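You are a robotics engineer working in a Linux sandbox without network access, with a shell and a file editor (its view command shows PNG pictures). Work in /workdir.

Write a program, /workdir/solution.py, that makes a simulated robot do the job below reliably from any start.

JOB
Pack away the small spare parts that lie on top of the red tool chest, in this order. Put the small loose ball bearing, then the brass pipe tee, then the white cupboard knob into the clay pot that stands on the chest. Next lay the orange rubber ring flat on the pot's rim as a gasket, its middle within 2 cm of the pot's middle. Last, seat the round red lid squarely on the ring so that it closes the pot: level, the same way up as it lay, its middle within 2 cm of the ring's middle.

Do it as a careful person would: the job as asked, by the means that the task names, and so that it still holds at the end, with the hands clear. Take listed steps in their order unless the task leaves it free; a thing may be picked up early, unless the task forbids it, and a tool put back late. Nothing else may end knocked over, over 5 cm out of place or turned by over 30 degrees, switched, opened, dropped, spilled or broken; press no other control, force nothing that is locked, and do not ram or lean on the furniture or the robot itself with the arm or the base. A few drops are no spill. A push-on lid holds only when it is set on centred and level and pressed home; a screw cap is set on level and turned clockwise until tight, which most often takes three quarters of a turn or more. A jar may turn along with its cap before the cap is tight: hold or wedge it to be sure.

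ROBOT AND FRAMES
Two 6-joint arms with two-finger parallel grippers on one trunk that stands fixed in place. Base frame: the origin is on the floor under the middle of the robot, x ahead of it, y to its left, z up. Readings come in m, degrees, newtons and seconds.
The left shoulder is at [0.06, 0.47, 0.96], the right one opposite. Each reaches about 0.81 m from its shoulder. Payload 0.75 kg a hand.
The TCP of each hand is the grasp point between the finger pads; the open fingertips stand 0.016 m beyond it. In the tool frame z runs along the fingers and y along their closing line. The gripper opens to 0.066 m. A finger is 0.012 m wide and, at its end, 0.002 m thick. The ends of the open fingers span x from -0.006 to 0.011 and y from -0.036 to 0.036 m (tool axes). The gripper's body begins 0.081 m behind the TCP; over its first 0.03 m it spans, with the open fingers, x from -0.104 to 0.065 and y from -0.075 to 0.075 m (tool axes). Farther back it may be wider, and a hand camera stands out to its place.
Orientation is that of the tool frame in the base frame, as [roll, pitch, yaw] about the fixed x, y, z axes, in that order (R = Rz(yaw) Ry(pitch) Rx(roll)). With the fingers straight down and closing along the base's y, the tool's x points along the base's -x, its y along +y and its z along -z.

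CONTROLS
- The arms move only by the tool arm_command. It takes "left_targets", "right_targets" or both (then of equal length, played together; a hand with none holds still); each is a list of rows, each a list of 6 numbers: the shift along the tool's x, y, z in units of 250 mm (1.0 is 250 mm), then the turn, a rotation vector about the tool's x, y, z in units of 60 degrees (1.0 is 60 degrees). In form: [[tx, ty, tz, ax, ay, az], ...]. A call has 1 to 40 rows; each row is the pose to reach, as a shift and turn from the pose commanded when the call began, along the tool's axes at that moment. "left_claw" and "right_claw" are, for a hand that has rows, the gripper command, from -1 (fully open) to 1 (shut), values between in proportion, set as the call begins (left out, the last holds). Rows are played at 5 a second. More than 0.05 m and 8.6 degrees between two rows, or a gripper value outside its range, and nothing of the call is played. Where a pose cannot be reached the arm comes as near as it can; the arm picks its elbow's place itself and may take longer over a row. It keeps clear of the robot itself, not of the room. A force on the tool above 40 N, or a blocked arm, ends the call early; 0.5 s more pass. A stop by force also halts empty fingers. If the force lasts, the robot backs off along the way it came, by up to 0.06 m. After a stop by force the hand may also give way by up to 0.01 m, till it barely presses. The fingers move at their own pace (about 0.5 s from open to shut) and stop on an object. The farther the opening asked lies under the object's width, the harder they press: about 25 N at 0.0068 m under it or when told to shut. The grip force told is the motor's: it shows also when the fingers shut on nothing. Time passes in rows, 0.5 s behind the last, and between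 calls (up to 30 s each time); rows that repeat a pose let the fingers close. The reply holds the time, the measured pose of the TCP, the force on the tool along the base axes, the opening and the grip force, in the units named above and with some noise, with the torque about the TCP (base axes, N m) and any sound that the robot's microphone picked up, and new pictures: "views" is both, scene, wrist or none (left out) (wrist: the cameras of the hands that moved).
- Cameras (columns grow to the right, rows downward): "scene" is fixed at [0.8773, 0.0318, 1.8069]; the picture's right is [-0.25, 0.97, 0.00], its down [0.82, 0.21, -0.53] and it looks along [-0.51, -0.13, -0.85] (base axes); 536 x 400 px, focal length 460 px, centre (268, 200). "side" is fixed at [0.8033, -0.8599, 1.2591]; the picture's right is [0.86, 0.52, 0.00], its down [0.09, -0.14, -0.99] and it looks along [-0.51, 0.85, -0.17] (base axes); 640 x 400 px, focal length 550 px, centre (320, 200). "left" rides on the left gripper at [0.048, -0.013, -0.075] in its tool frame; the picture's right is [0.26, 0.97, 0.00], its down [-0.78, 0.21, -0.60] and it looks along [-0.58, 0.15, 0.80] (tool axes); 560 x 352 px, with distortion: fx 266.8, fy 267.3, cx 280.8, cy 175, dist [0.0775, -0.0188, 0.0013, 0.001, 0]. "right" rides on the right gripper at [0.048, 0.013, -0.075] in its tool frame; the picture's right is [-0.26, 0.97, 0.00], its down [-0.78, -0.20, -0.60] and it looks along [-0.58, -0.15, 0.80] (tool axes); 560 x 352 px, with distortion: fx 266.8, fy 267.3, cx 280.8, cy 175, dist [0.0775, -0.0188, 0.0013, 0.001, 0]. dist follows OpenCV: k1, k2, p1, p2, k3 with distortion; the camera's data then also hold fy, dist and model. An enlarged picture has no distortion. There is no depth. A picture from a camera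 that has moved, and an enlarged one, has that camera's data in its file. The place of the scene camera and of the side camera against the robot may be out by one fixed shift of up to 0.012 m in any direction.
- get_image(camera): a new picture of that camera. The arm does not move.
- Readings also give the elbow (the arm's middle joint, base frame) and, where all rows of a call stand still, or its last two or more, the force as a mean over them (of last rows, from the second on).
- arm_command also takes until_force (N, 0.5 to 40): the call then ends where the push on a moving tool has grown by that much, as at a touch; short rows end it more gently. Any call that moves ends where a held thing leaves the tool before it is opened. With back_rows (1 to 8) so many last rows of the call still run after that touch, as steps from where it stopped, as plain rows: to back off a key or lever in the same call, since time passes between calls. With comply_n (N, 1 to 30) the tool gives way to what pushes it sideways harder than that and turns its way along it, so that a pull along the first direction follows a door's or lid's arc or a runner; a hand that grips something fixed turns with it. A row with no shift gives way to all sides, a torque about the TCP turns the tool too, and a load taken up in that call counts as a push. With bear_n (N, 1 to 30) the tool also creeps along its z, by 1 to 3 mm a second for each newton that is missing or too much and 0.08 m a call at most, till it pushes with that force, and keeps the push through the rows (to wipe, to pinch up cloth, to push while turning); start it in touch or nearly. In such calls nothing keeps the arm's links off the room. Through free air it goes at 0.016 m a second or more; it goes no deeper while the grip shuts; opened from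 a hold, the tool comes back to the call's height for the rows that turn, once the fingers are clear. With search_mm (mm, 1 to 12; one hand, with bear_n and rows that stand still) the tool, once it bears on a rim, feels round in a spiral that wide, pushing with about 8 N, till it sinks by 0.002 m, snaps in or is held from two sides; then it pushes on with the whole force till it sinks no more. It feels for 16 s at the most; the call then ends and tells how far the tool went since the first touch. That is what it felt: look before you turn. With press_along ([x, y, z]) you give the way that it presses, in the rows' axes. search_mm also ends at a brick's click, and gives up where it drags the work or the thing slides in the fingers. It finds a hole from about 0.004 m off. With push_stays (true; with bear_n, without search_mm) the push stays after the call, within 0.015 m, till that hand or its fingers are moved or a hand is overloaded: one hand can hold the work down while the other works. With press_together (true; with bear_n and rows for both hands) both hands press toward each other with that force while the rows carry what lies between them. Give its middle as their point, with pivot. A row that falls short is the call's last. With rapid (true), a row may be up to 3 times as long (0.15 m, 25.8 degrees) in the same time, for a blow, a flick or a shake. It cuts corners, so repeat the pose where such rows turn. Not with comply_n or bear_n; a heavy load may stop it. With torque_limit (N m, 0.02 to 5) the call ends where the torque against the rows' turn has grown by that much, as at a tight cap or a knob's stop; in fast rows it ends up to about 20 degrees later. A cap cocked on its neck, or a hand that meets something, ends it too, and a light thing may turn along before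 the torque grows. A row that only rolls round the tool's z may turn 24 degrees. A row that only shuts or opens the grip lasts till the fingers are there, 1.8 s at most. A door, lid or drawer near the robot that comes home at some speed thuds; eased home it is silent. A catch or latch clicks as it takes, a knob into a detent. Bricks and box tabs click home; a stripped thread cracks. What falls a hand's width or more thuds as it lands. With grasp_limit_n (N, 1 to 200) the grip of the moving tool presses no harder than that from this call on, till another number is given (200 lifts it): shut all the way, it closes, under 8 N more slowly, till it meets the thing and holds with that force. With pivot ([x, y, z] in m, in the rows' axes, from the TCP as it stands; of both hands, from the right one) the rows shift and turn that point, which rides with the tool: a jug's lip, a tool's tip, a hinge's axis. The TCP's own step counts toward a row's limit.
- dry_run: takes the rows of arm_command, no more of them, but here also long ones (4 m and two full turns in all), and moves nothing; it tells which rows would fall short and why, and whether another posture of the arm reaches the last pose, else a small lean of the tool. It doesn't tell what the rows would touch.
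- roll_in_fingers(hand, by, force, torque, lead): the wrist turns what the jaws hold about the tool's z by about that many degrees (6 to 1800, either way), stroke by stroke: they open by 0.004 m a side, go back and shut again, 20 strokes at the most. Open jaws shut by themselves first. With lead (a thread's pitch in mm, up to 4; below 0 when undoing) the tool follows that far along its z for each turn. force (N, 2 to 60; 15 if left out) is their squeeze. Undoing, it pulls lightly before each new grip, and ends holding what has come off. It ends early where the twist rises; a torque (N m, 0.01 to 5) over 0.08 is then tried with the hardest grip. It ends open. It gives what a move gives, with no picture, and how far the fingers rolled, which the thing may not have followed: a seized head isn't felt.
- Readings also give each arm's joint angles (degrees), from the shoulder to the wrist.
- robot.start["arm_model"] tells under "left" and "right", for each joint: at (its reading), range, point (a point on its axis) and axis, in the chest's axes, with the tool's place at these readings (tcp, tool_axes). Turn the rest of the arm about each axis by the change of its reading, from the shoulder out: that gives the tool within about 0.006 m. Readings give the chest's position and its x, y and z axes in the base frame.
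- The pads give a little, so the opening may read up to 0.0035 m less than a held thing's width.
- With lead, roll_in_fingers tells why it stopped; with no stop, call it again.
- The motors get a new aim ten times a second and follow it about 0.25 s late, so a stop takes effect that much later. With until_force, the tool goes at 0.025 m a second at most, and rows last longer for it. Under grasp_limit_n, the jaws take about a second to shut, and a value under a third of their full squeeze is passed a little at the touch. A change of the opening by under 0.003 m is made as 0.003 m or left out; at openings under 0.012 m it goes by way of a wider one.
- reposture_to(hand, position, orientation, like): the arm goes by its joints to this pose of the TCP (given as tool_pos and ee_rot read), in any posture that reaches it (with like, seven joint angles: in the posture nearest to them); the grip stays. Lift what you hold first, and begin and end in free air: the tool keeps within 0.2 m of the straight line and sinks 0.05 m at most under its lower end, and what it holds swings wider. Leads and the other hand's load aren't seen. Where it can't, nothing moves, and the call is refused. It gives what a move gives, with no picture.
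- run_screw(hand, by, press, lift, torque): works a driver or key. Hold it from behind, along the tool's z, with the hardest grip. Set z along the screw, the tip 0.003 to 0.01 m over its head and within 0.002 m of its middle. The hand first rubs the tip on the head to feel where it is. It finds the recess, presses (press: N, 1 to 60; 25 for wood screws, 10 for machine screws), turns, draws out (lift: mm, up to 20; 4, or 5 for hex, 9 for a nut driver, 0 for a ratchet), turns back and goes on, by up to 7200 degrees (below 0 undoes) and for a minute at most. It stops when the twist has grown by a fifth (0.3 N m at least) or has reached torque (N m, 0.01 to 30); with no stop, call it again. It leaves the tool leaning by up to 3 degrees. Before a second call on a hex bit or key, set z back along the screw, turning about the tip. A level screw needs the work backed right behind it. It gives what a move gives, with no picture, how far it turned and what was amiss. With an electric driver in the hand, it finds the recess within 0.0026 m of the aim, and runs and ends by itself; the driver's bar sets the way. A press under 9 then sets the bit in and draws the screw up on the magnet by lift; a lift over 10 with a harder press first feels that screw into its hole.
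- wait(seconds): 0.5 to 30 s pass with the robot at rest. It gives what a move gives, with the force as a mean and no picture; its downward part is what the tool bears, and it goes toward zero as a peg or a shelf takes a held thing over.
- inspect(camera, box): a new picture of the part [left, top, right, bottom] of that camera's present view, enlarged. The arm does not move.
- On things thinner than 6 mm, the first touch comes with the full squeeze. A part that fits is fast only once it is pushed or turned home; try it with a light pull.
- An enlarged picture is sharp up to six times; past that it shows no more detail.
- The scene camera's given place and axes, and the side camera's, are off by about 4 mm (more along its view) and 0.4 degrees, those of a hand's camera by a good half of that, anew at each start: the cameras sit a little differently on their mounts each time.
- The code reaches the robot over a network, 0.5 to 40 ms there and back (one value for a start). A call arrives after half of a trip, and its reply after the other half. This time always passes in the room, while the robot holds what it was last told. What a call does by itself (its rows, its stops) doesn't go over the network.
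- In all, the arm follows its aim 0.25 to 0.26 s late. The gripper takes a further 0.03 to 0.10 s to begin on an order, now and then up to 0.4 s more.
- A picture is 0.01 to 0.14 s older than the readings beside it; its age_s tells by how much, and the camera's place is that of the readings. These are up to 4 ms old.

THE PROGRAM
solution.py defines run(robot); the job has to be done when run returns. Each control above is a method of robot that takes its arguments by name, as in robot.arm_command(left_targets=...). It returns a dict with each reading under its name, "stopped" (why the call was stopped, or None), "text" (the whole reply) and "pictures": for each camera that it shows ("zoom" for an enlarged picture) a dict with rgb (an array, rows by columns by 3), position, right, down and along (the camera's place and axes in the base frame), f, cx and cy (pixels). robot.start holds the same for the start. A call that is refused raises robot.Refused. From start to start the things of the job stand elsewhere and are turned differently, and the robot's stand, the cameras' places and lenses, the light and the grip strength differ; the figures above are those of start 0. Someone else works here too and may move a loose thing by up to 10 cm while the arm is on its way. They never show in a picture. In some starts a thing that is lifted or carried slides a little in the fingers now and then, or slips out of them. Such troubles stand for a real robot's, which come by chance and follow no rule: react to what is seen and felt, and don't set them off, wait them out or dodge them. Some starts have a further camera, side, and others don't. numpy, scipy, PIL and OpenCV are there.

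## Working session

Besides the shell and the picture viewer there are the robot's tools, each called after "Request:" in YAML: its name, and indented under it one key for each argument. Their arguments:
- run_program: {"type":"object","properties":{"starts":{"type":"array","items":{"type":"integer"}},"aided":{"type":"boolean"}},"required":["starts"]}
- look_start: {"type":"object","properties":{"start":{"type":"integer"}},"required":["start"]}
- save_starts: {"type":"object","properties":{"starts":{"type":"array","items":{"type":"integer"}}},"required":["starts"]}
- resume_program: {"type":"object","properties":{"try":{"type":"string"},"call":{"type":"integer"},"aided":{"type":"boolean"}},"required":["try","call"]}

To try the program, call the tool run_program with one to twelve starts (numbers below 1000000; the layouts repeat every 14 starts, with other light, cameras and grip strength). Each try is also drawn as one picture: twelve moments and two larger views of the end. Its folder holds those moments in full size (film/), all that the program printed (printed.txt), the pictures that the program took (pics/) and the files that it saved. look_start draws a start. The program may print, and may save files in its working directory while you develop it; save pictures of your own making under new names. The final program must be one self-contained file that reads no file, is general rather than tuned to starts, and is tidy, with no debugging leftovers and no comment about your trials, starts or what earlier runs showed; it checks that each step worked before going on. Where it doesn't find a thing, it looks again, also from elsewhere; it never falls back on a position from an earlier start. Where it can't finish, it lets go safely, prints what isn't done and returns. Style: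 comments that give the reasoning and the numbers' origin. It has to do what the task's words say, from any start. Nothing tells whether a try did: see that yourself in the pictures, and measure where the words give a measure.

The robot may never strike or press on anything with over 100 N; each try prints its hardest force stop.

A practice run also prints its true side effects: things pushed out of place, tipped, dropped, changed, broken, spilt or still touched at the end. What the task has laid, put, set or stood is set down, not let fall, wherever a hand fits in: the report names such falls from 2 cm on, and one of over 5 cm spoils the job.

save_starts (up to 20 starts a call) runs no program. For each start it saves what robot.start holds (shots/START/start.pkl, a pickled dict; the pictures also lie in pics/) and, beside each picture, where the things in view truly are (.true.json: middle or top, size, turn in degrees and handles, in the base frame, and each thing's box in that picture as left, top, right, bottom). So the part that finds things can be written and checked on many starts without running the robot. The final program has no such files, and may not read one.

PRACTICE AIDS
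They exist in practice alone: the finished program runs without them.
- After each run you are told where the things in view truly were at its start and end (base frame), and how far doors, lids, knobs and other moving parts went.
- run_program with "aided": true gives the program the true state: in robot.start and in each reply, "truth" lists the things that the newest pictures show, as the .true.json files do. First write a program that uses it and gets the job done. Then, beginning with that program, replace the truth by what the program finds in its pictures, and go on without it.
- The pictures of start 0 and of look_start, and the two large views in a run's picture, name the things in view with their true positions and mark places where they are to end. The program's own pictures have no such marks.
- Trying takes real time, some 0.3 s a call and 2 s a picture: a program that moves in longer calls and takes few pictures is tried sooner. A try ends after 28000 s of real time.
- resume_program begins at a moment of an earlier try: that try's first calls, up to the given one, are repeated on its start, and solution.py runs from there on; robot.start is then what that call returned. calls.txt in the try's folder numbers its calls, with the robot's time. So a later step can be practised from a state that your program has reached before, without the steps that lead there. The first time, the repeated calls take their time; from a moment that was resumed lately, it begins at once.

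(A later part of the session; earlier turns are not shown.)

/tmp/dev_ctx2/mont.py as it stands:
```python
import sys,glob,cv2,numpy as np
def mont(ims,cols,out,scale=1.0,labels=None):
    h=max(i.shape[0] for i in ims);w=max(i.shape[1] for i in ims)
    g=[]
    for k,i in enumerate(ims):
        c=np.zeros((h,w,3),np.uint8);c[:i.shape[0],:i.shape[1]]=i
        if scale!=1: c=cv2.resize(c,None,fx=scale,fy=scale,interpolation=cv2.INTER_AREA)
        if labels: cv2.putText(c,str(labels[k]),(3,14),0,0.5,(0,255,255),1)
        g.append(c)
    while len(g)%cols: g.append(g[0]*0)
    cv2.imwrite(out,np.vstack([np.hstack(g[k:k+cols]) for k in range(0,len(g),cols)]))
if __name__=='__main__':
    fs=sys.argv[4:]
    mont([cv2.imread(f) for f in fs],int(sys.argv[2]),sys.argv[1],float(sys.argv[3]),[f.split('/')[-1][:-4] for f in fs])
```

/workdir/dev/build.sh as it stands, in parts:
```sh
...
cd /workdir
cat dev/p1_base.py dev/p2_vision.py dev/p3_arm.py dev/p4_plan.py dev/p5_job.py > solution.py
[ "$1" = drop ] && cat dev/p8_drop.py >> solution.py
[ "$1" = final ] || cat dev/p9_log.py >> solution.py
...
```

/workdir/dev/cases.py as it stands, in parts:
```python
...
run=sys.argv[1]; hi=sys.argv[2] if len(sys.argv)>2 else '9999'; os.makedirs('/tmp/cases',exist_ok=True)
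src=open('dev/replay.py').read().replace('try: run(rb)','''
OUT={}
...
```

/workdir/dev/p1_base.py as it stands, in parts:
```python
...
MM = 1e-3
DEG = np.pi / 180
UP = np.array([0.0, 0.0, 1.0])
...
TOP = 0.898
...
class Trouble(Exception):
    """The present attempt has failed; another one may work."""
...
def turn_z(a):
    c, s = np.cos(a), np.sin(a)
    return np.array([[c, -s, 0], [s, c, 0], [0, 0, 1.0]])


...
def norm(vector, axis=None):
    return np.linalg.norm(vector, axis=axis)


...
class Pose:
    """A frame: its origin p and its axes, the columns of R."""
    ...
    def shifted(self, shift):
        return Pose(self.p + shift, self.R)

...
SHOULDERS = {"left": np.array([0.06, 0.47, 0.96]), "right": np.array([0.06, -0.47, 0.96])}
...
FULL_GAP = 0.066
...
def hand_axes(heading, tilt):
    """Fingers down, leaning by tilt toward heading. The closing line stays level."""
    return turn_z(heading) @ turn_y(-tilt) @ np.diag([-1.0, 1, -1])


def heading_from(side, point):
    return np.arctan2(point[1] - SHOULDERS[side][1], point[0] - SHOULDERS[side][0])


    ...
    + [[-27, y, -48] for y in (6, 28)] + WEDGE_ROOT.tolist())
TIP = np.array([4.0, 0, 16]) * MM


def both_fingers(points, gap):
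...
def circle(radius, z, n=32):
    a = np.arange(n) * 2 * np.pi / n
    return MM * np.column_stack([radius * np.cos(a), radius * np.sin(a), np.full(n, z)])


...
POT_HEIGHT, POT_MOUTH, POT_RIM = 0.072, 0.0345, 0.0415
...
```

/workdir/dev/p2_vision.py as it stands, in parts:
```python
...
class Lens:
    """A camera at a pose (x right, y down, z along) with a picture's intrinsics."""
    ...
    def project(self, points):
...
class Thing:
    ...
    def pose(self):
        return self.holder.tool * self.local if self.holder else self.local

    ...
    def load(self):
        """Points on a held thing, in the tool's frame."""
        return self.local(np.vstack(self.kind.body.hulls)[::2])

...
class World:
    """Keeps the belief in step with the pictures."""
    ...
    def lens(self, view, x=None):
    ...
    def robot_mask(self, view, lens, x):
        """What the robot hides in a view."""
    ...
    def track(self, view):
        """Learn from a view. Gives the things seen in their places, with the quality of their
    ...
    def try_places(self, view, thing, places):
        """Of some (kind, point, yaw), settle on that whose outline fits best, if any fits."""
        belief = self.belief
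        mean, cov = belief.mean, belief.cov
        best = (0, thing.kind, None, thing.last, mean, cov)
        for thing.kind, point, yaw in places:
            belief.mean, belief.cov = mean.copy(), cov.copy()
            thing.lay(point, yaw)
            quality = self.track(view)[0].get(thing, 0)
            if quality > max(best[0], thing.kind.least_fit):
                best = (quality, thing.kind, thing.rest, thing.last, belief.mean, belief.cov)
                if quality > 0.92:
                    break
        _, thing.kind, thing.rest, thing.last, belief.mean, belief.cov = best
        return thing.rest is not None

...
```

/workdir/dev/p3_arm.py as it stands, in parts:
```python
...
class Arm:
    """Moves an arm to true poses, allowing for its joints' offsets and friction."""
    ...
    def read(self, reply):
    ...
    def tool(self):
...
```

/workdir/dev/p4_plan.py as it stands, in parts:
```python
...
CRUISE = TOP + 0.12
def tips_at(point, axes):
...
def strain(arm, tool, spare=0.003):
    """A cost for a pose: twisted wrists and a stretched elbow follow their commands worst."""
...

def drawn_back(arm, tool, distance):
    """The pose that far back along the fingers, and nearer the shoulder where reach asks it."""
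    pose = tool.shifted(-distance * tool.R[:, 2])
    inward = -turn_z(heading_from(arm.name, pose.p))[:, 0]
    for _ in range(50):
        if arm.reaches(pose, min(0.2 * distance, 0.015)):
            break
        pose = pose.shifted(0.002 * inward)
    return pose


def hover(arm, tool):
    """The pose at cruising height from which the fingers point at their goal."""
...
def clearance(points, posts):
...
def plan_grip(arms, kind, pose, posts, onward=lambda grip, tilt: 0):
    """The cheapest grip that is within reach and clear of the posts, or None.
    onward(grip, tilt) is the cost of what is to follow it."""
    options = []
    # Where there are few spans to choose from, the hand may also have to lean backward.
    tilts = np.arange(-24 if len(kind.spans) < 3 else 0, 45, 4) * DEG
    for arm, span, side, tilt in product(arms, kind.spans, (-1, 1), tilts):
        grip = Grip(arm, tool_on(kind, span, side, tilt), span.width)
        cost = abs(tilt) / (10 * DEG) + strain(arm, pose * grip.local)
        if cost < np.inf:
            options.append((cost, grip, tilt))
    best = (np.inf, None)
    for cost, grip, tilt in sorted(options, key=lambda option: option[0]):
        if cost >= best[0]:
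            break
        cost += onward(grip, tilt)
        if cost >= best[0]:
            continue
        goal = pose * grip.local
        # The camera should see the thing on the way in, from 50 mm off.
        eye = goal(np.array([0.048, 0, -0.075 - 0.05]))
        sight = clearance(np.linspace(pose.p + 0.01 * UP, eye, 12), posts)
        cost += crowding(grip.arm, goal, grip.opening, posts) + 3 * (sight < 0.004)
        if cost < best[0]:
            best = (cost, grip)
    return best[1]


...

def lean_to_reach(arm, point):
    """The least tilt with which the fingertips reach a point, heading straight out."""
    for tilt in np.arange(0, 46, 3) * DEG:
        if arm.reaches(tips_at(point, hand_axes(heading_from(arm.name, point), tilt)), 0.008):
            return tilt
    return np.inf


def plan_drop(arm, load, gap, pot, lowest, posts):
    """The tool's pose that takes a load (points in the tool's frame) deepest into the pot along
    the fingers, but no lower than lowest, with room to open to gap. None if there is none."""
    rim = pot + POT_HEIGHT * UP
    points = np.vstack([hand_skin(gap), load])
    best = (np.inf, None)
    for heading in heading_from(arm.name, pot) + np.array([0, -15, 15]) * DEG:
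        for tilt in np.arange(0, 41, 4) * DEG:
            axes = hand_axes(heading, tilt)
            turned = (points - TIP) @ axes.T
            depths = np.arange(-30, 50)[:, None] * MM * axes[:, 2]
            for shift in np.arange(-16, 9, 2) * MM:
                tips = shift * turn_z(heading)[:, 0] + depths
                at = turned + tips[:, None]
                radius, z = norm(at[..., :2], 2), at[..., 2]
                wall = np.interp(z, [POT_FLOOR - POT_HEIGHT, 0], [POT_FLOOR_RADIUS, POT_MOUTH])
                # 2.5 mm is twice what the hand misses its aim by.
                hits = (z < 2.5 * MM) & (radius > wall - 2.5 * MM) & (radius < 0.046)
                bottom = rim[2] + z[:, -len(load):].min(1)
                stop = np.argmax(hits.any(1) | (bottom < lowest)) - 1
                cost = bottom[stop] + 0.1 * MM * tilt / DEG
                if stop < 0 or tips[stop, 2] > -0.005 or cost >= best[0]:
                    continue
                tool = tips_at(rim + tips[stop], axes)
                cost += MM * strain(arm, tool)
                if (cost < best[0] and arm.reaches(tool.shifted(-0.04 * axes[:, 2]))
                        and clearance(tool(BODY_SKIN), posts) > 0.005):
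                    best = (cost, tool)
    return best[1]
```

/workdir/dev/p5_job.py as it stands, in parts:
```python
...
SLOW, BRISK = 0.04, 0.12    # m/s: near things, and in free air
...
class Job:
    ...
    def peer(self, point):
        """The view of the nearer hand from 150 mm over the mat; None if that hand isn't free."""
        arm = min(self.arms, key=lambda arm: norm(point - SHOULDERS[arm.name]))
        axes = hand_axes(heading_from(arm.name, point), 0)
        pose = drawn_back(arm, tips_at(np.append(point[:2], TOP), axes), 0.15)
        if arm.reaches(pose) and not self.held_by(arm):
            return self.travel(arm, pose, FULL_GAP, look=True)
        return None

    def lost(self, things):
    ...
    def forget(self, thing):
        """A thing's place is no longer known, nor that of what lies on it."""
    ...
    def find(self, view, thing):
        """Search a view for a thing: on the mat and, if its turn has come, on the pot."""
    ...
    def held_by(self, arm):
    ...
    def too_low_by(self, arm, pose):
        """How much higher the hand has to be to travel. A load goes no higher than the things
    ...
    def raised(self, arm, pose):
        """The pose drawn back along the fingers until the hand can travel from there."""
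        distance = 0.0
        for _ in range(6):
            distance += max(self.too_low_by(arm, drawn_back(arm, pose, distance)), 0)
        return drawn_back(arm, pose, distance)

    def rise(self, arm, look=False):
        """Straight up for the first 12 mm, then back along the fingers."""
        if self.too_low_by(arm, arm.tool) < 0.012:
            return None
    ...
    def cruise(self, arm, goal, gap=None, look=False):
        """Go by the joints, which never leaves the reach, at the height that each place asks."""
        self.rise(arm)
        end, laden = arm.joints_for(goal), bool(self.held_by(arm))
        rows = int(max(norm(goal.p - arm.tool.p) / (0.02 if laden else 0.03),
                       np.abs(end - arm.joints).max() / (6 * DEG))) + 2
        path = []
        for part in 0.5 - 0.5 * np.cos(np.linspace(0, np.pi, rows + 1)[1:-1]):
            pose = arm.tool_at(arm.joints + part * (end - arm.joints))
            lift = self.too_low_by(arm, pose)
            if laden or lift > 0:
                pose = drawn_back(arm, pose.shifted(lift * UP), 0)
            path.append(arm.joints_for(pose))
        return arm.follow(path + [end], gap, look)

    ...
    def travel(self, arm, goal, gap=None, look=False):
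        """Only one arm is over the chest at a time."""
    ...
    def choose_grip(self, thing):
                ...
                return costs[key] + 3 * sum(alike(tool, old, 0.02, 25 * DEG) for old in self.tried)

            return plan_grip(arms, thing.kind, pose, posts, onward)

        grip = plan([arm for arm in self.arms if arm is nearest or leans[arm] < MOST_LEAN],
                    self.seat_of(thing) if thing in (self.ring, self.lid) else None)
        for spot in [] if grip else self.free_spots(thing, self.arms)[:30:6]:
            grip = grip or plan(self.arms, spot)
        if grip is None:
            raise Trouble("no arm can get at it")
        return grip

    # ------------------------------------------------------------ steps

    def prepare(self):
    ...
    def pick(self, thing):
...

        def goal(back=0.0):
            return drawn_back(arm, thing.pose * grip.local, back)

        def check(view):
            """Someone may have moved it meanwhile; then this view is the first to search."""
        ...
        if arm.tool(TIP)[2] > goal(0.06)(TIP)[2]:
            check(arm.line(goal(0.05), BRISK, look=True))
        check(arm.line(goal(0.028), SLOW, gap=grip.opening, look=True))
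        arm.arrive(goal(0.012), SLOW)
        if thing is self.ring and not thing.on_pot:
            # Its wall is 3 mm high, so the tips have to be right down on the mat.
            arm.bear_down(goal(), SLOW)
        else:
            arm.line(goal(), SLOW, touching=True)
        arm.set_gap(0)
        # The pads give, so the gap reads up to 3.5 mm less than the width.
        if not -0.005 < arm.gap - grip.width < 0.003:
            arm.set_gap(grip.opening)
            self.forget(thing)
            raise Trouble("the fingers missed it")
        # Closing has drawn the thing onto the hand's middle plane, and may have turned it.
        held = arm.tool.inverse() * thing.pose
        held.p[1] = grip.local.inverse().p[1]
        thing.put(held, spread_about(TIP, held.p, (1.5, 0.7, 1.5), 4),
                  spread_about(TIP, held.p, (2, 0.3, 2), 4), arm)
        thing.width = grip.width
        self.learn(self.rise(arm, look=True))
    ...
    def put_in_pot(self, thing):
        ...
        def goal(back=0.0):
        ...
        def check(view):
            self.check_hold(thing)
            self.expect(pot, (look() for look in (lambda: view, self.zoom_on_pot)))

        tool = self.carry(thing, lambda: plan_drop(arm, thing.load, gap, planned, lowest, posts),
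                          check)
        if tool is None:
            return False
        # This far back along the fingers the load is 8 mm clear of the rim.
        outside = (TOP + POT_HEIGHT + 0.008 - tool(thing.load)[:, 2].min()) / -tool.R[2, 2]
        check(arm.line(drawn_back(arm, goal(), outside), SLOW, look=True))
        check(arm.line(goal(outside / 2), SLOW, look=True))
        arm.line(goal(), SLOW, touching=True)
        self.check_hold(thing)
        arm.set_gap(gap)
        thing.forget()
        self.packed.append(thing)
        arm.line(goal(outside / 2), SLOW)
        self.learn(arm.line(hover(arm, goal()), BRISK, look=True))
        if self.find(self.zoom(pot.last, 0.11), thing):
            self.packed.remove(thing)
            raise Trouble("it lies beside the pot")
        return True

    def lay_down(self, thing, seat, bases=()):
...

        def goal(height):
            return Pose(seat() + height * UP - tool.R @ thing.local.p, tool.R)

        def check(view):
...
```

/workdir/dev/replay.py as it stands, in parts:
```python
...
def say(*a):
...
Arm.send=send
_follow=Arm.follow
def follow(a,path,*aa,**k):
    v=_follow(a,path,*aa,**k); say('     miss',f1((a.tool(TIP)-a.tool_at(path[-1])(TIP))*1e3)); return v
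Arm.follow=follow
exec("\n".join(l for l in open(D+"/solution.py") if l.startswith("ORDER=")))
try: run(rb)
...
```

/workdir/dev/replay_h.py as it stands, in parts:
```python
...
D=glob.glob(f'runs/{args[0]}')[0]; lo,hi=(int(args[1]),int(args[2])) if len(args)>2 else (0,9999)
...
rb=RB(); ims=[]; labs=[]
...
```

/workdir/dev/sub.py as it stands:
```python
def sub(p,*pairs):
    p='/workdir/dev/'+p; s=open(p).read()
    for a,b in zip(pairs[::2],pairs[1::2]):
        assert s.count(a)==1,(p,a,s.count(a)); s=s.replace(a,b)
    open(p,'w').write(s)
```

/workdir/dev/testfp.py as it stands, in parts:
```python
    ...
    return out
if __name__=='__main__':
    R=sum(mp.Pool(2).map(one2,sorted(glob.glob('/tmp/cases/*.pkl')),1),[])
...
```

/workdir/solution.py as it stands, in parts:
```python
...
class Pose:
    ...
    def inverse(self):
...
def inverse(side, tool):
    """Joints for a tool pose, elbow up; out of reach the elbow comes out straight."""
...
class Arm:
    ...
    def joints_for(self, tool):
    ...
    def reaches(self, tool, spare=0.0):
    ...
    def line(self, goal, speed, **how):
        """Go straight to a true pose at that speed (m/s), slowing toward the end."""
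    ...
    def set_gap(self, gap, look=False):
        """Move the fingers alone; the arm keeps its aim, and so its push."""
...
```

```bash
cd /workdir; python3 - <<'E'
for f in ('dev/replay.py','dev/replay_h.py'):
    s=open(f).read()
    s=s.replace("_follow=Arm.follow\n","_follow0=Arm.follow\n").replace("v=_follow(a,path,*aa,**k); say('     miss'","v=_follow0(a,path,*aa,**k); say('     miss'").replace("Arm.follow=follow\n","if '_DROPS' not in globals(): Arm.follow=follow\n")
    open(f,'w').write(s)
E
cat runs/011_start37/printed.txt | head -30; cat /tmp/hook.py; diff dev/replay.py dev/replay_h.py; (time python3 dev/replay.py 011_start37 0 40) 2>&1 | cut -c1-200 | tail -50
```

```text
ball bearing: test drop from 98
ball bearing: no arm can get at it
ball bearing: no arm can get at it
ball bearing: no arm can get at it
ball bearing: no arm can get at it
ball bearing: no arm can get at it
ball bearing: no arm can get at it
ball bearing: no arm can get at it
ball bearing: no arm can get at it
ball bearing: no arm can get at it
ball bearing: no arm can get at it
ball bearing: no arm can get at it
Stopping: the ball bearing could not be put in its place.
Not in place: ball bearing, pipe tee, cupboard knob, rubber ring, red lid
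calls 34 real 109 cpu 17
_pg=plan_grip
def plan_grip(arms,kind,pose,posts,onward=lambda g,t:0):
    r=_pg(arms,kind,pose,posts,onward)
    if r is None:
        print('none',[a.name for a in arms],kind.posts,np.round(pose.p*1e3),np.round(posts*1e3).tolist())
        best=[]
        for arm,span,side,tilt in product(arms,kind.spans,(-1,1),np.arange(0,45,4)*DEG):
            g=Grip(arm,tool_on(kind,span,side,tilt),span.width); tool=pose*g.local
            if strain(arm,tool)<np.inf:
                high=hover(arm,tool); skin=hand_skin(g.opening); way=np.vstack([tool.toward(high,p)(skin) for p in np.linspace(0,1,6)])
                best.append((round(clearance(way,posts)*1e3,1),round(clearance(tool(skin),posts)*1e3,1),arm.name,round(tilt/DEG),round(np.degrees(np.arctan2(-tool.R[1,0],-tool.R[0,0]))),arm.reaches(high),arm.reaches(tool.shifted(.012*UP))))
        print(sorted(best)[-6:])
        raise End
    return r
2d1
< import os; os.environ["OMP_NUM_THREADS"]=os.environ["OPENBLAS_NUM_THREADS"]="1"
75a75
> exec(open("/tmp/hook.py").read())
  7 view scene brg+0.96 pot+0.95 knob+0.98 ring?0.91 lid+0.97 
  8 view scene blk+0.78 pot+0.88 ring+0.98 lid+0.91 
9 left 35 rows tip (303.2 -27.5 121.1) tilt 16 gap 66.0 F [-6.9, 14.3, -3.1] brg(-18.7 26.9) 
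  9 view left brg+1.00 pot+0.84 blk+0.81 tee+0.75 
10 left 6 rows tip (314.5 -43.1 51.3) tilt 16 gap 66.0 F [0.6, -3.3, 7.0] brg(-8.9 11.3) 
  10 view left knob?0.75 brg+1.00 pot?0.29 blk+0.74 tee+1.00 
11 left 6 rows tip (319.5 -48.0 29.0) tilt 16 gap 42.1 F [-2.1, 1.6, 4.6] brg(-4.1 6.4) 
  11 view left knob?0.78 brg+1.00 pot?0.00 blk+0.78 
12 left 5 rows tip (322.7 -51.1 13.4) tilt 16 gap 42.1 F [-1.2, 1.1, 5.2] brg(-0.9 3.3) 
13 left 4 rows tip (324.0 -53.6 4.1) tilt 16 gap 42.1 F [1.1, 0.1, 5.4] brg(0.4 0.8) 
14 left 4 rows tip (324.0 -53.6 3.9) tilt 16 gap 26.3 F [-2.8, 5.0, 4.2] brg(0.4 0.8) 
15 left 4 rows tip (323.8 -52.3 10.2) tilt 16 gap 26.3 F [1.0, -0.4, -8.3] knob(15.6 -60.0) 
16 left 4 rows tip (318.8 -47.5 32.8) tilt 16 gap 26.3 F [2.7, -0.6, -8.6] knob(10.5 -55.2) 
  16 view left brg+1.00 knob?1.00 pot?0.08 blk+0.80 brg@(-133.6 -71.7 27.9)t1 true(-135.0 -71.0 34.0)t0
17 left 9 rows tip (405.8 -3.0 103.0) tilt 16 gap 26.3 F [-14.6, 19.4, -8.5] pot(-47.1 -26.5) 
18 left 4 rows tip (436.6 18.8 96.1) tilt 16 gap 38.2 F [4.1, -5.9, 5.8] pot(-16.2 -4.7) 
ball bearing: test drop from 98
19 left 4 rows tip (436.6 20.5 110.5) tilt 16 gap 38.2 F [-19.5, 20.1, -10.0] pot(-16.3 -3.1) 
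20 left 3 rows tip (435.2 22.4 117.2) tilt 16 gap 38.2 F [-0.3, 2.0, -8.0] pot(-17.7 -1.1) 
  21 view scene blk+0.80 pot+0.88 ring+1.00 lid+0.62 
  22 view scene blk+0.97 tee+0.93 pot+0.94 knob+0.97 ring+0.88 
  22 view scene blk+0.97 tee+0.93 pot+0.94 ?+1.00 knob+0.97 ring+0.98 
ball bearing: no arm can get at it
  23 view scene blk+0.83 pot+0.88 ring+1.00 lid+0.62 
ball bearing: no arm can get at it
  24 view scene blk+0.85 pot+0.88 ring+1.00 lid+0.75 
ball bearing: no arm can get at it
  25 view scene blk+0.83 pot+0.88 ring+1.00 lid+0.75 
ball bearing: no arm can get at it
  26 view scene blk+0.83 pot+0.88 ring+1.00 lid+0.75 
ball bearing: no arm can get at it
  27 view scene blk+0.78 pot+0.88 ring+1.00 lid+0.75 
ball bearing: no arm can get at it
  28 view scene blk+0.78 pot+0.88 ring+1.00 lid+0.75 
ball bearing: no arm can get at it
  29 view scene blk+0.78 pot+0.88 ring+1.00 lid+0.75 
ball bearing: no arm can get at it
  30 view scene blk+0.80 pot+0.88 ring+1.00 lid+0.75 
ball bearing: no arm can get at it
  31 view scene blk+0.80 pot+0.88 ring+1.00 lid+0.75 
ball bearing: no arm can get at it
  32 view scene blk+0.80 pot+0.88 ring+1.00 lid+0.75 
ball bearing: no arm can get at it
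Stopping: the ball bearing could not be put in its place.
33 left 33 rows tip (244.9 616.1 184.9) tilt 15 gap 38.2 F [11.6, 7.8, 5.3] lid(-60.2 422.8) 
Not in place: ball bearing, pipe tee, cupboard knob, rubber ring, red lid

real	0m16.309s
user	0m16.025s
sys	0m0.308s
```

```bash
cd /workdir; python3 dev/replay_h.py 011_start37 21 23 2>&1 | cut -c1-900 | tail; python3 dev/truth.py 011_start37 "ball bearing"; python3 dev/truth.py 011_start37 "clay pot"; python3 dev/replay.py 011_start37 21 22 -q >/dev/null
```

```text
ball bearing: test drop from 98
  21 view scene blk+0.80 pot+0.88 ring+1.00 lid+0.62 
  22 view scene blk+0.97 tee+0.93 pot+0.94 knob+0.97 ring+0.88 
  22 view scene blk+0.97 tee+0.93 pot+0.94 ?+1.00 knob+0.97 ring+0.98 
none ['left', 'right'] [(0, 0, np.float64(14.208800090085019), np.float64(26.6))] [401.   1. 898.] [[452.0, 23.0, 42.0, 970.0], [469.0, 241.0, 40.0, 901.0], [378.0, -185.0, 23.0, 960.0], [382.0, -155.0, 23.0, 960.0], [380.0, -170.0, 18.0, 973.0], [375.0, -208.0, 27.0, 911.0], [385.0, -132.0, 27.0, 911.0], [306.0, 193.0, 34.0, 908.0], [499.0, -100.0, 11.0, 916.0], [483.0, -91.0, 11.0, 916.0], [485.0, -108.0, 11.0, 916.0], [308.0, 7.0, 16.0, 910.0], [308.0, 7.0, 8.0, 922.0], [0.0, 0.0, 0.0, 0.0]]
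[(np.float64(-23.7), np.float64(-23.7), 'right', 40, 120, True, True), (np.float64(-23.6), np.float64(-23.6), 'right', 36, 120, True, True), (np.float64(-22.9), np.float64(-22.9), 'left', 32, -60, True, True), (np.float64(-21.7), np.float64(-21.7), 'left', 36, -60, True, True), (np.float64(-20.3), np.float64(-20.3), 'left', 40, -60, True, True), (np.float64(-18.9), np.float64(-18.9), 'left', 44, -60, True, True)]
0:(332 -51 5) y111 t0 | 14:(333 -50 5) y112 t0 | 15:(333 -49 12) y112 t0 | 16:(327 -44 34) y112 t0 | 17:(414 1 105) y119 t1 | 18:(412 4 5) y116 t0
0:(462 27 36) y163 t0
```

View /tmp/a.png

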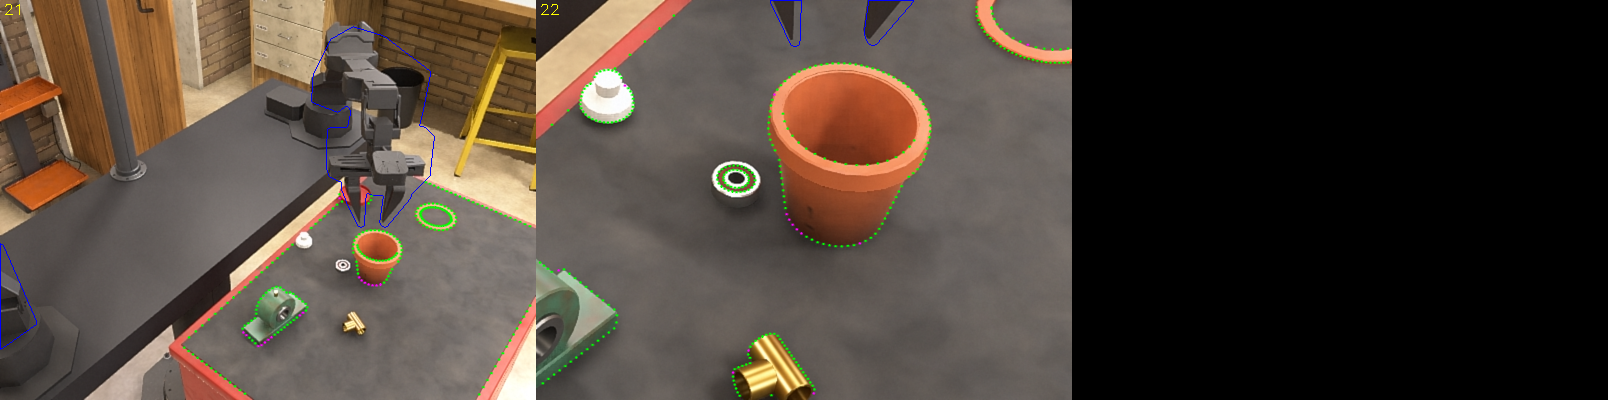

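```bash
cd /workdir; cat > /tmp/hook.py <<'E'
OUT=[]
_pip=Job.put_in_pot; _learn=Job.learn; _st={}
def learn(j,view):
    r=_learn(j,view)
    if _st.get('thing') is not None and _st['thing'] in j.packed and view is not None and view.source is not j.scene and j.pot.rest is not None:
        w=j.world; lens=w.lens(view); hid=w.robot_mask(view,lens,w.belief.mean)
        OUT.append(dict(run=D,i=rb.i,part=_st['thing'].postures[0].name,picture=view.picture,lens=(lens.pose.p,lens.pose.R),pot=j.pot.pose.p,hid=hid,grey=view.grey,tool=(view.source.tool.p,view.source.tool.R)))
        _st['thing']=None
        pickle.dump(OUT,open('/tmp/inpot/'+D.split('/')[-1]+'.pkl','wb'))
        if OUT[-1]['part']=='cupboard knob': raise End
    return r
def pip(j,thing):
    _st['thing']=thing
    try: return _pip(j,thing)
    finally: _st['thing']=None
Job.learn=learn; Job.put_in_pot=pip
E
mkdir -p /tmp/inpot; ls -d runs/009_* runs/011_* | sed 's#runs/##' | xargs -P2 -I{} sh -c 'timeout 280 python3 dev/replay_h.py {} 0 9999 -q >/dev/null 2>&1'; ls /tmp/inpot
```

```text
Still running in the background as job /tmp/bash_jobs.1000/ce8bc104d70b (pid 5256).
```

```bash
cd /workdir; ls /tmp/inpot | wc -l; cat > /tmp/inpot.py <<'E'
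import sys,glob,pickle; sys.path.insert(0,'/workdir/dev')
exec(open('/workdir/dev/p1_base.py').read()+open('/workdir/dev/p2_vision.py').read())
R=[r for f in sorted(glob.glob('/tmp/inpot/*.pkl')) for r in pickle.load(open(f,'rb'))]
def crop(r):
    lens=Lens(Pose(*r['lens']),r['picture']); px=lens.project(r['pot']+circle(42,72)); c=px.mean(0); h=np.ptp(px,axis=0).max()/2+4
    M=np.float32([[2*h/150,0,c[0]-h],[0,2*h/150,c[1]-h]])
    return cv2.warpAffine(r['picture']['rgb'][...,::-1],M,(150,150),flags=cv2.INTER_LINEAR|cv2.WARP_INVERSE_MAP)
if __name__=='__main__':
    ims=[crop(r) for r in R]
    for im,r in zip(ims,R): cv2.putText(im,r['run'][5:8]+'/'+r['run'].split('start')[1]+' '+r['part'][-4:],(0,10),0,.4,(255,255,0))
    ims+=[ims[0]*0]*(-len(ims)%9)
    cv2.imwrite('/tmp/a.png',np.vstack([np.hstack(ims[i:i+9]) for i in range(0,len(ims),9)]))
E
python3 /tmp/inpot.py
```

```text
7
```

View /tmp/a.png

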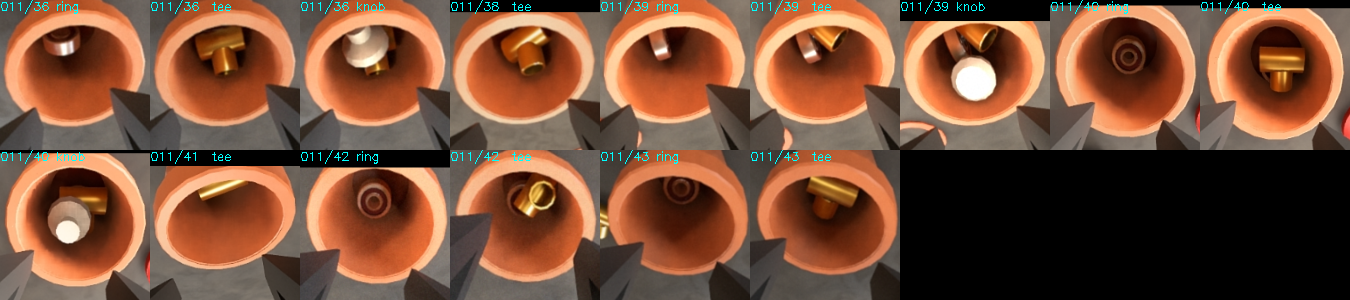

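```bash
cd /workdir; python3 - <<'E'
import pickle,glob,re
for D in sorted(glob.glob('runs/01*')+glob.glob('runs/009*')):
    L=pickle.load(open(D+'/log.pkl','rb')); out=[]
    for i,(n,k,r) in enumerate(L):
        if isinstance(r,dict):
            for key in r:
                if 'sound' in key or 'hear' in key: out.append(f'{i}:{r[key]}')
    print(D[5:],' '.join(out)[:420])
print([k for k in L[20][2]])
E
for s in 41 43; do grep -v "^calls" runs/011_start$s/printed.txt; done
```

```text
009_start0 
009_start1 
009_start10 
009_start11 
009_start12 
009_start13 
009_start2 
009_start4 76:thud 86:thud
009_start5 
009_start6 
009_start8 
009_start9 
010_start28 35:thud, thud
010_start29 33:thud, thud, thud 34:thud, thud
010_start30 47:thud, thud
010_start31 89:thud 122:thud
010_start32 
010_start33 19:thud, thud
010_start34 17:thud
010_start35 32:thud
011_start36 
011_start37 18:thud
011_start38 64:thud
011_start39 
011_start40 49:thud
011_start41 96:thud, thud, thud 97:thud
011_start42 
011_start43 85:thud
['stopped', 'text', 'time_s', 'left_tool_pos', 'left_ee_rot', 'left_wrist_force', 'left_mean force', 'left_moment', 'left_finger_gap', 'left_gripper_force', 'left_joint angles', 'left_elbow', 'right_tool_pos', 'right_ee_rot', 'right_wrist_force', 'right_mean force', 'right_moment', 'right_finger_gap', 'right_gripper_force', 'right_joint angles', 'right_elbow', "left joints allow a turn about the tool's z of", 'chest position', 'chest axes', 'truth', 'pictures']
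ball bearing: test drop from 95
pipe tee: test drop from 59
cupboard knob: test drop from 93
rubber ring: test drop from 32
red lid: test drop from 83
The three parts are in the pot, and ring and lid close it.
ball bearing: test drop from 49
pipe tee: test drop from 34
cupboard knob: test drop from 96
rubber ring: test drop from 98
red lid: test drop from 29
The three parts are in the pot, and ring and lid close it.
```

```bash
cd /workdir; cat dev/slips.py; for d in runs/009_*; do echo "$d: $(grep -v '^calls' $d/printed.txt | tr '\n' '|' | cut -c1-300)"; done; python3 dev/slips.py '009*' | cut -c1-260
```

```text
"""slips.py RUN...: calls with a stop or a sound, with the calls before"""
import pickle,glob,sys,numpy as np
for p in sys.argv[1:]:
  for f in sorted(glob.glob(f'runs/{p}/log.pkl')):
    L=pickle.load(open(f,'rb'))
    for i,(n,k,r) in enumerate(L):
        if isinstance(r,str): print(f[5:-8],i,'REFUSED',r[:150]); continue
        if r.get('stopped') or r.get('heard'):
            side='left' if 'left_targets' in k else 'right'
            j=i
            while j>0 and not (isinstance(L[j][2],dict) and L[j][1].get(side+'_claw',0)==1): j-=1
            print(f[5:-8],i,side,(r.get('stopped') or '')[:62].replace('stopped in ',''),r.get('heard',''),f"of {len(k.get(side+'_targets',[]))} rows; shut at {j}, {r['time_s']-L[j][2]['time_s']:.1f}s ago, gap {L[j][2][side+'_finger_gap']} F {L[j][2][side+'_gripper_force']}; z {r[side+'_tool_pos'][2]-.914:.3f}")
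runs/009_start0: pipe tee it has slipped out of the fingers|pipe tee it is not seen where it was|pipe tee it is not seen where it was|pipe tee it is not seen where it was|pipe tee the fingers missed it|pipe tee it lies otherwise than the grip was planned for|pipe tee it is not seen where it was|pipe tee it is not se
runs/009_start1: The three parts are in the pot, and ring and lid close it.|
runs/009_start10: The three parts are in the pot, and ring and lid close it.|
runs/009_start11: cupboard knob it is not seen where it was|red lid the red lid is not seen where it was|red lid the red lid is not seen where it was|red lid the red lid is not seen where it was|red lid the red lid is not seen where it was|red lid the red lid is not seen where it was|The three parts are in the pot, a
runs/009_start12: The three parts are in the pot, and ring and lid close it.|
runs/009_start13: The three parts are in the pot, and ring and lid close it.|
runs/009_start2: rubber ring it has slipped out of the fingers|The three parts are in the pot, and ring and lid close it.|
runs/009_start4: rubber ring it has slipped out of the fingers|rubber ring it has slipped out of the fingers|The three parts are in the pot, and ring and lid close it.|
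runs/009_start5: The three parts are in the pot, and ring and lid close it.|
runs/009_start6: rubber ring it has slipped out of the fingers|red lid it lies otherwise than the grip was planned for|The three parts are in the pot, and ring and lid close it.|
runs/009_start8: The three parts are in the pot, and ring and lid close it.|
runs/009_start9: rubber ring the rubber ring is not seen where it was|rubber ring the rubber ring is not seen where it was|rubber ring the rubber ring is not seen where it was|rubber ring the rubber ring is not seen where it was|rubber ring the rubber ring is not seen where it was|rubber ring the rubber ring is not 
009_start0 34 left row 6 (left hand): the held thing left the tool; th  of 9 rows; shut at 32, 3.5s ago, gap 0.03 F 25.0; z 0.104
009_start0 279 left row 3 (left hand): the force on the tool passed its  of 9 rows; shut at 277, 2.4s ago, gap 0.0331 F 25.2; z 0.030
009_start0 280 left row 7 (left hand): the held thing left the tool; th  of 16 rows; shut at 277, 4.7s ago, gap 0.0331 F 25.2; z 0.069
009_start2 89 left row 4 (left hand): the held thing left the tool; th  of 4 rows; shut at 82, 10.3s ago, gap 0.007 F 32.4; z 0.077
009_start4 76 left row 4 (left hand): the held thing left the tool; th thud of 9 rows; shut at 73, 5.4s ago, gap 0.007 F 33.0; z 0.120
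009_start4 86 left row 7 (left hand): the held thing left the tool; th thud of 10 rows; shut at 83, 6.1s ago, gap 0.0073 F 32.9; z 0.126
009_start6 91 right row 7 (right hand): the held thing left the tool; t  of 8 rows; shut at 88, 5.9s ago, gap 0.0084 F 32.6; z 0.125
```

```bash
cd /workdir; rm -rf /tmp/dev_ctx4; cp -r dev /tmp/dev_ctx4; python3 - <<'E'
import sys; sys.path.insert(0,'dev'); from sub import sub
sub('p1_base.py','''TIP = np.array([4.0, 0, 16]) * MM
''','''TIP = np.array([4.0, 0, 16]) * MM
EYE = np.array([48.0, 0, -75]) * MM     # the hand's camera, from the task's text
''')
sub('p4_plan.py','''def drawn_back(arm, tool, distance):
    """The pose that far back along the fingers, and nearer the shoulder where reach asks it."""
    pose = tool.shifted(-distance * tool.R[:, 2])
    inward = -turn_z(heading_from(arm.name, pose.p))[:, 0]
    for _ in range(50):
        if arm.reaches(pose, min(0.2 * distance, 0.015)):
            break
        pose = pose.shifted(0.002 * inward)
    return pose
''','''def lifted(arm, tool, height, spare=0.0):
    """The pose that much higher, and nearer the shoulder where the reach asks it."""
    pose = tool.shifted(height * UP)
    inward = -turn_z(heading_from(arm.name, pose.p))[:, 0]
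    for _ in range(50):
        if arm.reaches(pose, spare):
            break
        pose = pose.shifted(0.002 * inward)
    return pose


def drawn_back(arm, tool, distance):
    """The pose that far back along the fingers; the farther, the less stretched the arm."""
    return lifted(arm, tool.shifted(-distance * tool.R[:, 2]), 0, min(0.2 * distance, 0.015))
''','''        eye = goal(np.array([0.048, 0, -0.075 - 0.05]))
        sight = clearance(np.linspace(pose.p + 0.01 * UP, eye, 12), posts)
''','''        sight = clearance(np.linspace(pose.p + 0.01 * UP, goal(EYE - 0.05 * UP), 12), posts)
''','''def lean_to_reach(arm, point):''','''def plan_view(arm, point):
    """The pose from which the hand's camera looks most steeply down at a point, or None."""
    # Here in the tool's frame the point shows clear of the fingers, which stay at cruising height.
    spot = np.array([-0.03, 0, 0.14])
    best = (np.inf, None)
    for tilt, roll in product(np.arange(-20, 37, 4) * DEG, np.arange(-135, 136, 45) * DEG):
        axes = hand_axes(heading_from(arm.name, point), tilt) @ turn_z(roll)
        tool = Pose(point - axes @ spot, axes)
        cost = norm((tool(EYE) - point)[:2]) + 0.01 * strain(arm, tool)
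        if cost < best[0] and tool(TIP)[2] > CRUISE - 0.005:
            best = (cost, tool)
    return best[1]


def lean_to_reach(arm, point):''','''    """The tool's pose that takes a load (points in the tool's frame) deepest into the pot along
    the fingers, but no lower than lowest, with room to open to gap. None if there is none."""
''','''    """The tool's pose that takes a load (points in the tool's frame) deepest into the pot, but no
    lower than lowest, with room to open to gap. None if there is none. As the pot widens upward,
    the way down to that pose is free as well."""
''')
sub('p5_job.py','''        """The view of the nearer hand from 150 mm over the mat; None if that hand isn't free."""
        arm = min(self.arms, key=lambda arm: norm(point - SHOULDERS[arm.name]))
        axes = hand_axes(heading_from(arm.name, point), 0)
        pose = drawn_back(arm, tips_at(np.append(point[:2], TOP), axes), 0.15)
        if arm.reaches(pose) and not self.held_by(arm):
            return self.travel(arm, pose, FULL_GAP, look=True)
        return None
''','''        """A free hand's view down at a point on the mat; None if none gets there. The hand that
        is over the chest already is asked first."""
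        for arm in sorted(self.arms, key=lambda arm: norm(point - arm.tool.p)):
            pose = plan_view(arm, point)
            if pose and not self.held_by(arm):
                return self.travel(arm, pose, FULL_GAP, look=True)
        return None
''','''        """The pose drawn back along the fingers until the hand can travel from there."""
        distance = 0.0
        for _ in range(6):
            distance += max(self.too_low_by(arm, drawn_back(arm, pose, distance)), 0)
        return drawn_back(arm, pose, distance)

    def rise(self, arm, look=False):
        """Straight up for the first 12 mm, then back along the fingers."""
''','''        return lifted(arm, pose, max(self.too_low_by(arm, pose), 0))

    def rise(self, arm, look=False):
        """Up to where the hand can travel; the first 12 mm slowly and straight."""
''','''(0.02 if laden else 0.03)''','''0.025''','''            if laden or lift > 0:
                pose = drawn_back(arm, pose.shifted(lift * UP), 0)
            path.append(arm.joints_for(pose))
''','''            path.append(arm.joints_for(lifted(arm, pose, lift) if laden or lift > 0 else pose))
''','''        def goal(back=0.0):
            return tool.shifted(pot.pose.p - planned - back * tool.R[:, 2])
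''','''        def goal(height):
            return lifted(arm, tool.shifted(pot.pose.p - planned), height)
''','''        # This far back along the fingers the load is 8 mm clear of the rim.
        outside = (TOP + POT_HEIGHT + 0.008 - tool(thing.load)[:, 2].min()) / -tool.R[2, 2]
        check(arm.line(drawn_back(arm, goal(), outside), SLOW, look=True))
        check(arm.line(goal(outside / 2), SLOW, look=True))
        arm.line(goal(), SLOW, touching=True)
''','''        # This much higher the load is 8 mm clear of the rim.
        outside = TOP + POT_HEIGHT + 0.008 - tool(thing.load)[:, 2].min()
        for height in (outside, outside / 2):
            check(arm.line(goal(height), SLOW, look=True))
        arm.line(goal(0), SLOW, touching=True)
''','''        self.learn(arm.line(hover(arm, goal()), BRISK, look=True))
''','''        self.learn(self.peer(pot.last))
''','''        if grip is None:
            raise Trouble("no arm can get at it")
''','''        if grip is None:
            # From afar its posture may have been mistaken.
            self.forget(thing)
            self.find(self.peer(thing.last), thing)
            raise Trouble("no arm can get at it")
''','''            arm.line(goal(), SLOW, touching=True)
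        arm.set_gap(0)
''','''            arm.line(goal(), SLOW, touching=True)
        if arm.tool(TIP)[2] - goal()(TIP)[2] > 0.005:
            self.forget(thing)
            raise Trouble("the fingers do not get down beside it")
        arm.set_gap(0)
''')
sub('p2_vision.py','''            quality = self.track(view)[0].get(thing, 0)
            if quality > max(best[0], thing.kind.least_fit):
''','''            quality = self.track(view)[0].get(thing, 0)
            # From some sides two postures look alike; the usual one is then the likelier.
            quality -= 0.09 * (thing.kind is not thing.postures[0])
            if quality > max(best[0], thing.kind.least_fit):
''')
E
cat > dev/p7_peep.py <<'E'


# data for the in-pot check
_prep = Job.prepare
def _prepare(job):
    _prep(job)
    if job.pot.rest is not None: job.learn(job.peer(job.pot.last))
Job.prepare = _prepare
E
sed -i 's#^\[ "$1" = drop \]#[ "$1" = peep ] \&\& cat dev/p7_peep.py >> solution.py\n&#' dev/build.sh; dev/build.sh peep; cat dev/build.sh
```

```text
#!/bin/sh
cd /workdir
cat dev/p1_base.py dev/p2_vision.py dev/p3_arm.py dev/p4_plan.py dev/p5_job.py > solution.py
[ "$1" = peep ] && cat dev/p7_peep.py >> solution.py
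[ "$1" = drop ] && cat dev/p8_drop.py >> solution.py
[ "$1" = final ] || cat dev/p9_log.py >> solution.py
python3 -m py_compile solution.py
```

```bash
cd /workdir; python3 - <<'E'
import sys; sys.path.insert(0,'dev'); from sub import sub
sub('p2_vision.py','''            quality -= 0.09 * (thing.kind is not thing.postures[0])
            if quality > max(best[0], thing.kind.least_fit):
                best = (quality, thing.kind, thing.rest, thing.last, belief.mean, belief.cov)
                if quality > 0.92:
''','''            score = quality - 0.09 * (thing.kind is not thing.postures[0])
            if quality > thing.kind.least_fit and score > best[0]:
                best = (score, thing.kind, thing.rest, thing.last, belief.mean, belief.cov)
                if score > 0.92:
''')
E
dev/build.sh peep; python3 - <<'E'
import pickle,numpy as np,cv2,time
exec(open('/workdir/solution.py').read().split('# data for the in-pot')[0])
st=pickle.load(open('/workdir/shots/0/start.pkl','rb'))
class R: start=st
w=World(); arms=[Arm(n,R,w) for n in SHOULDERS]
for x in (.3,.4,.5,.56,.63):
    row=[]
    for y in (0,.08,.16,.24,.3):
        p=np.array([x,y,TOP]); t=plan_view(arms[0],p)
        if t is None: row.append('None'); continue
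        d=p-t(EYE); q=inverse('left',t)/DEG
        row.append(f"sight{np.degrees(np.arctan2(norm(d[:2]),-d[2])):.0f} tilt{np.degrees(np.arccos(-t.R[2,2])):.0f} roll{q[5]:.0f} z{(t(TIP)[2]-TOP)*1e3:.0f}")
    print(x,' | '.join(row))
E
```

```text
0.3 sight14 tilt16 roll-138 z126 | sight8 tilt12 roll0 z128 | sight0 tilt20 roll0 z128 | sight0 tilt20 roll0 z128 | sight0 tilt20 roll-0 z128
0.4 sight14 tilt16 roll-137 z126 | sight16 tilt4 roll0 z126 | sight8 tilt12 roll-0 z128 | sight0 tilt20 roll-0 z128 | sight0 tilt20 roll-0 z128
0.5 sight17 tilt24 roll-137 z123 | sight15 tilt20 roll138 z125 | sight14 tilt16 roll-138 z126 | sight12 tilt8 roll0 z128 | sight8 tilt12 roll-0 z128
0.56 sight22 tilt32 roll-138 z118 | sight17 tilt24 roll137 z123 | sight15 tilt20 roll138 z125 | sight14 tilt16 roll-138 z126 | sight14 tilt16 roll138 z126
0.63 None | sight22 tilt32 roll-138 z118 | sight19 tilt28 roll138 z121 | sight15 tilt20 roll-137 z125 | sight15 tilt20 roll137 z125
```

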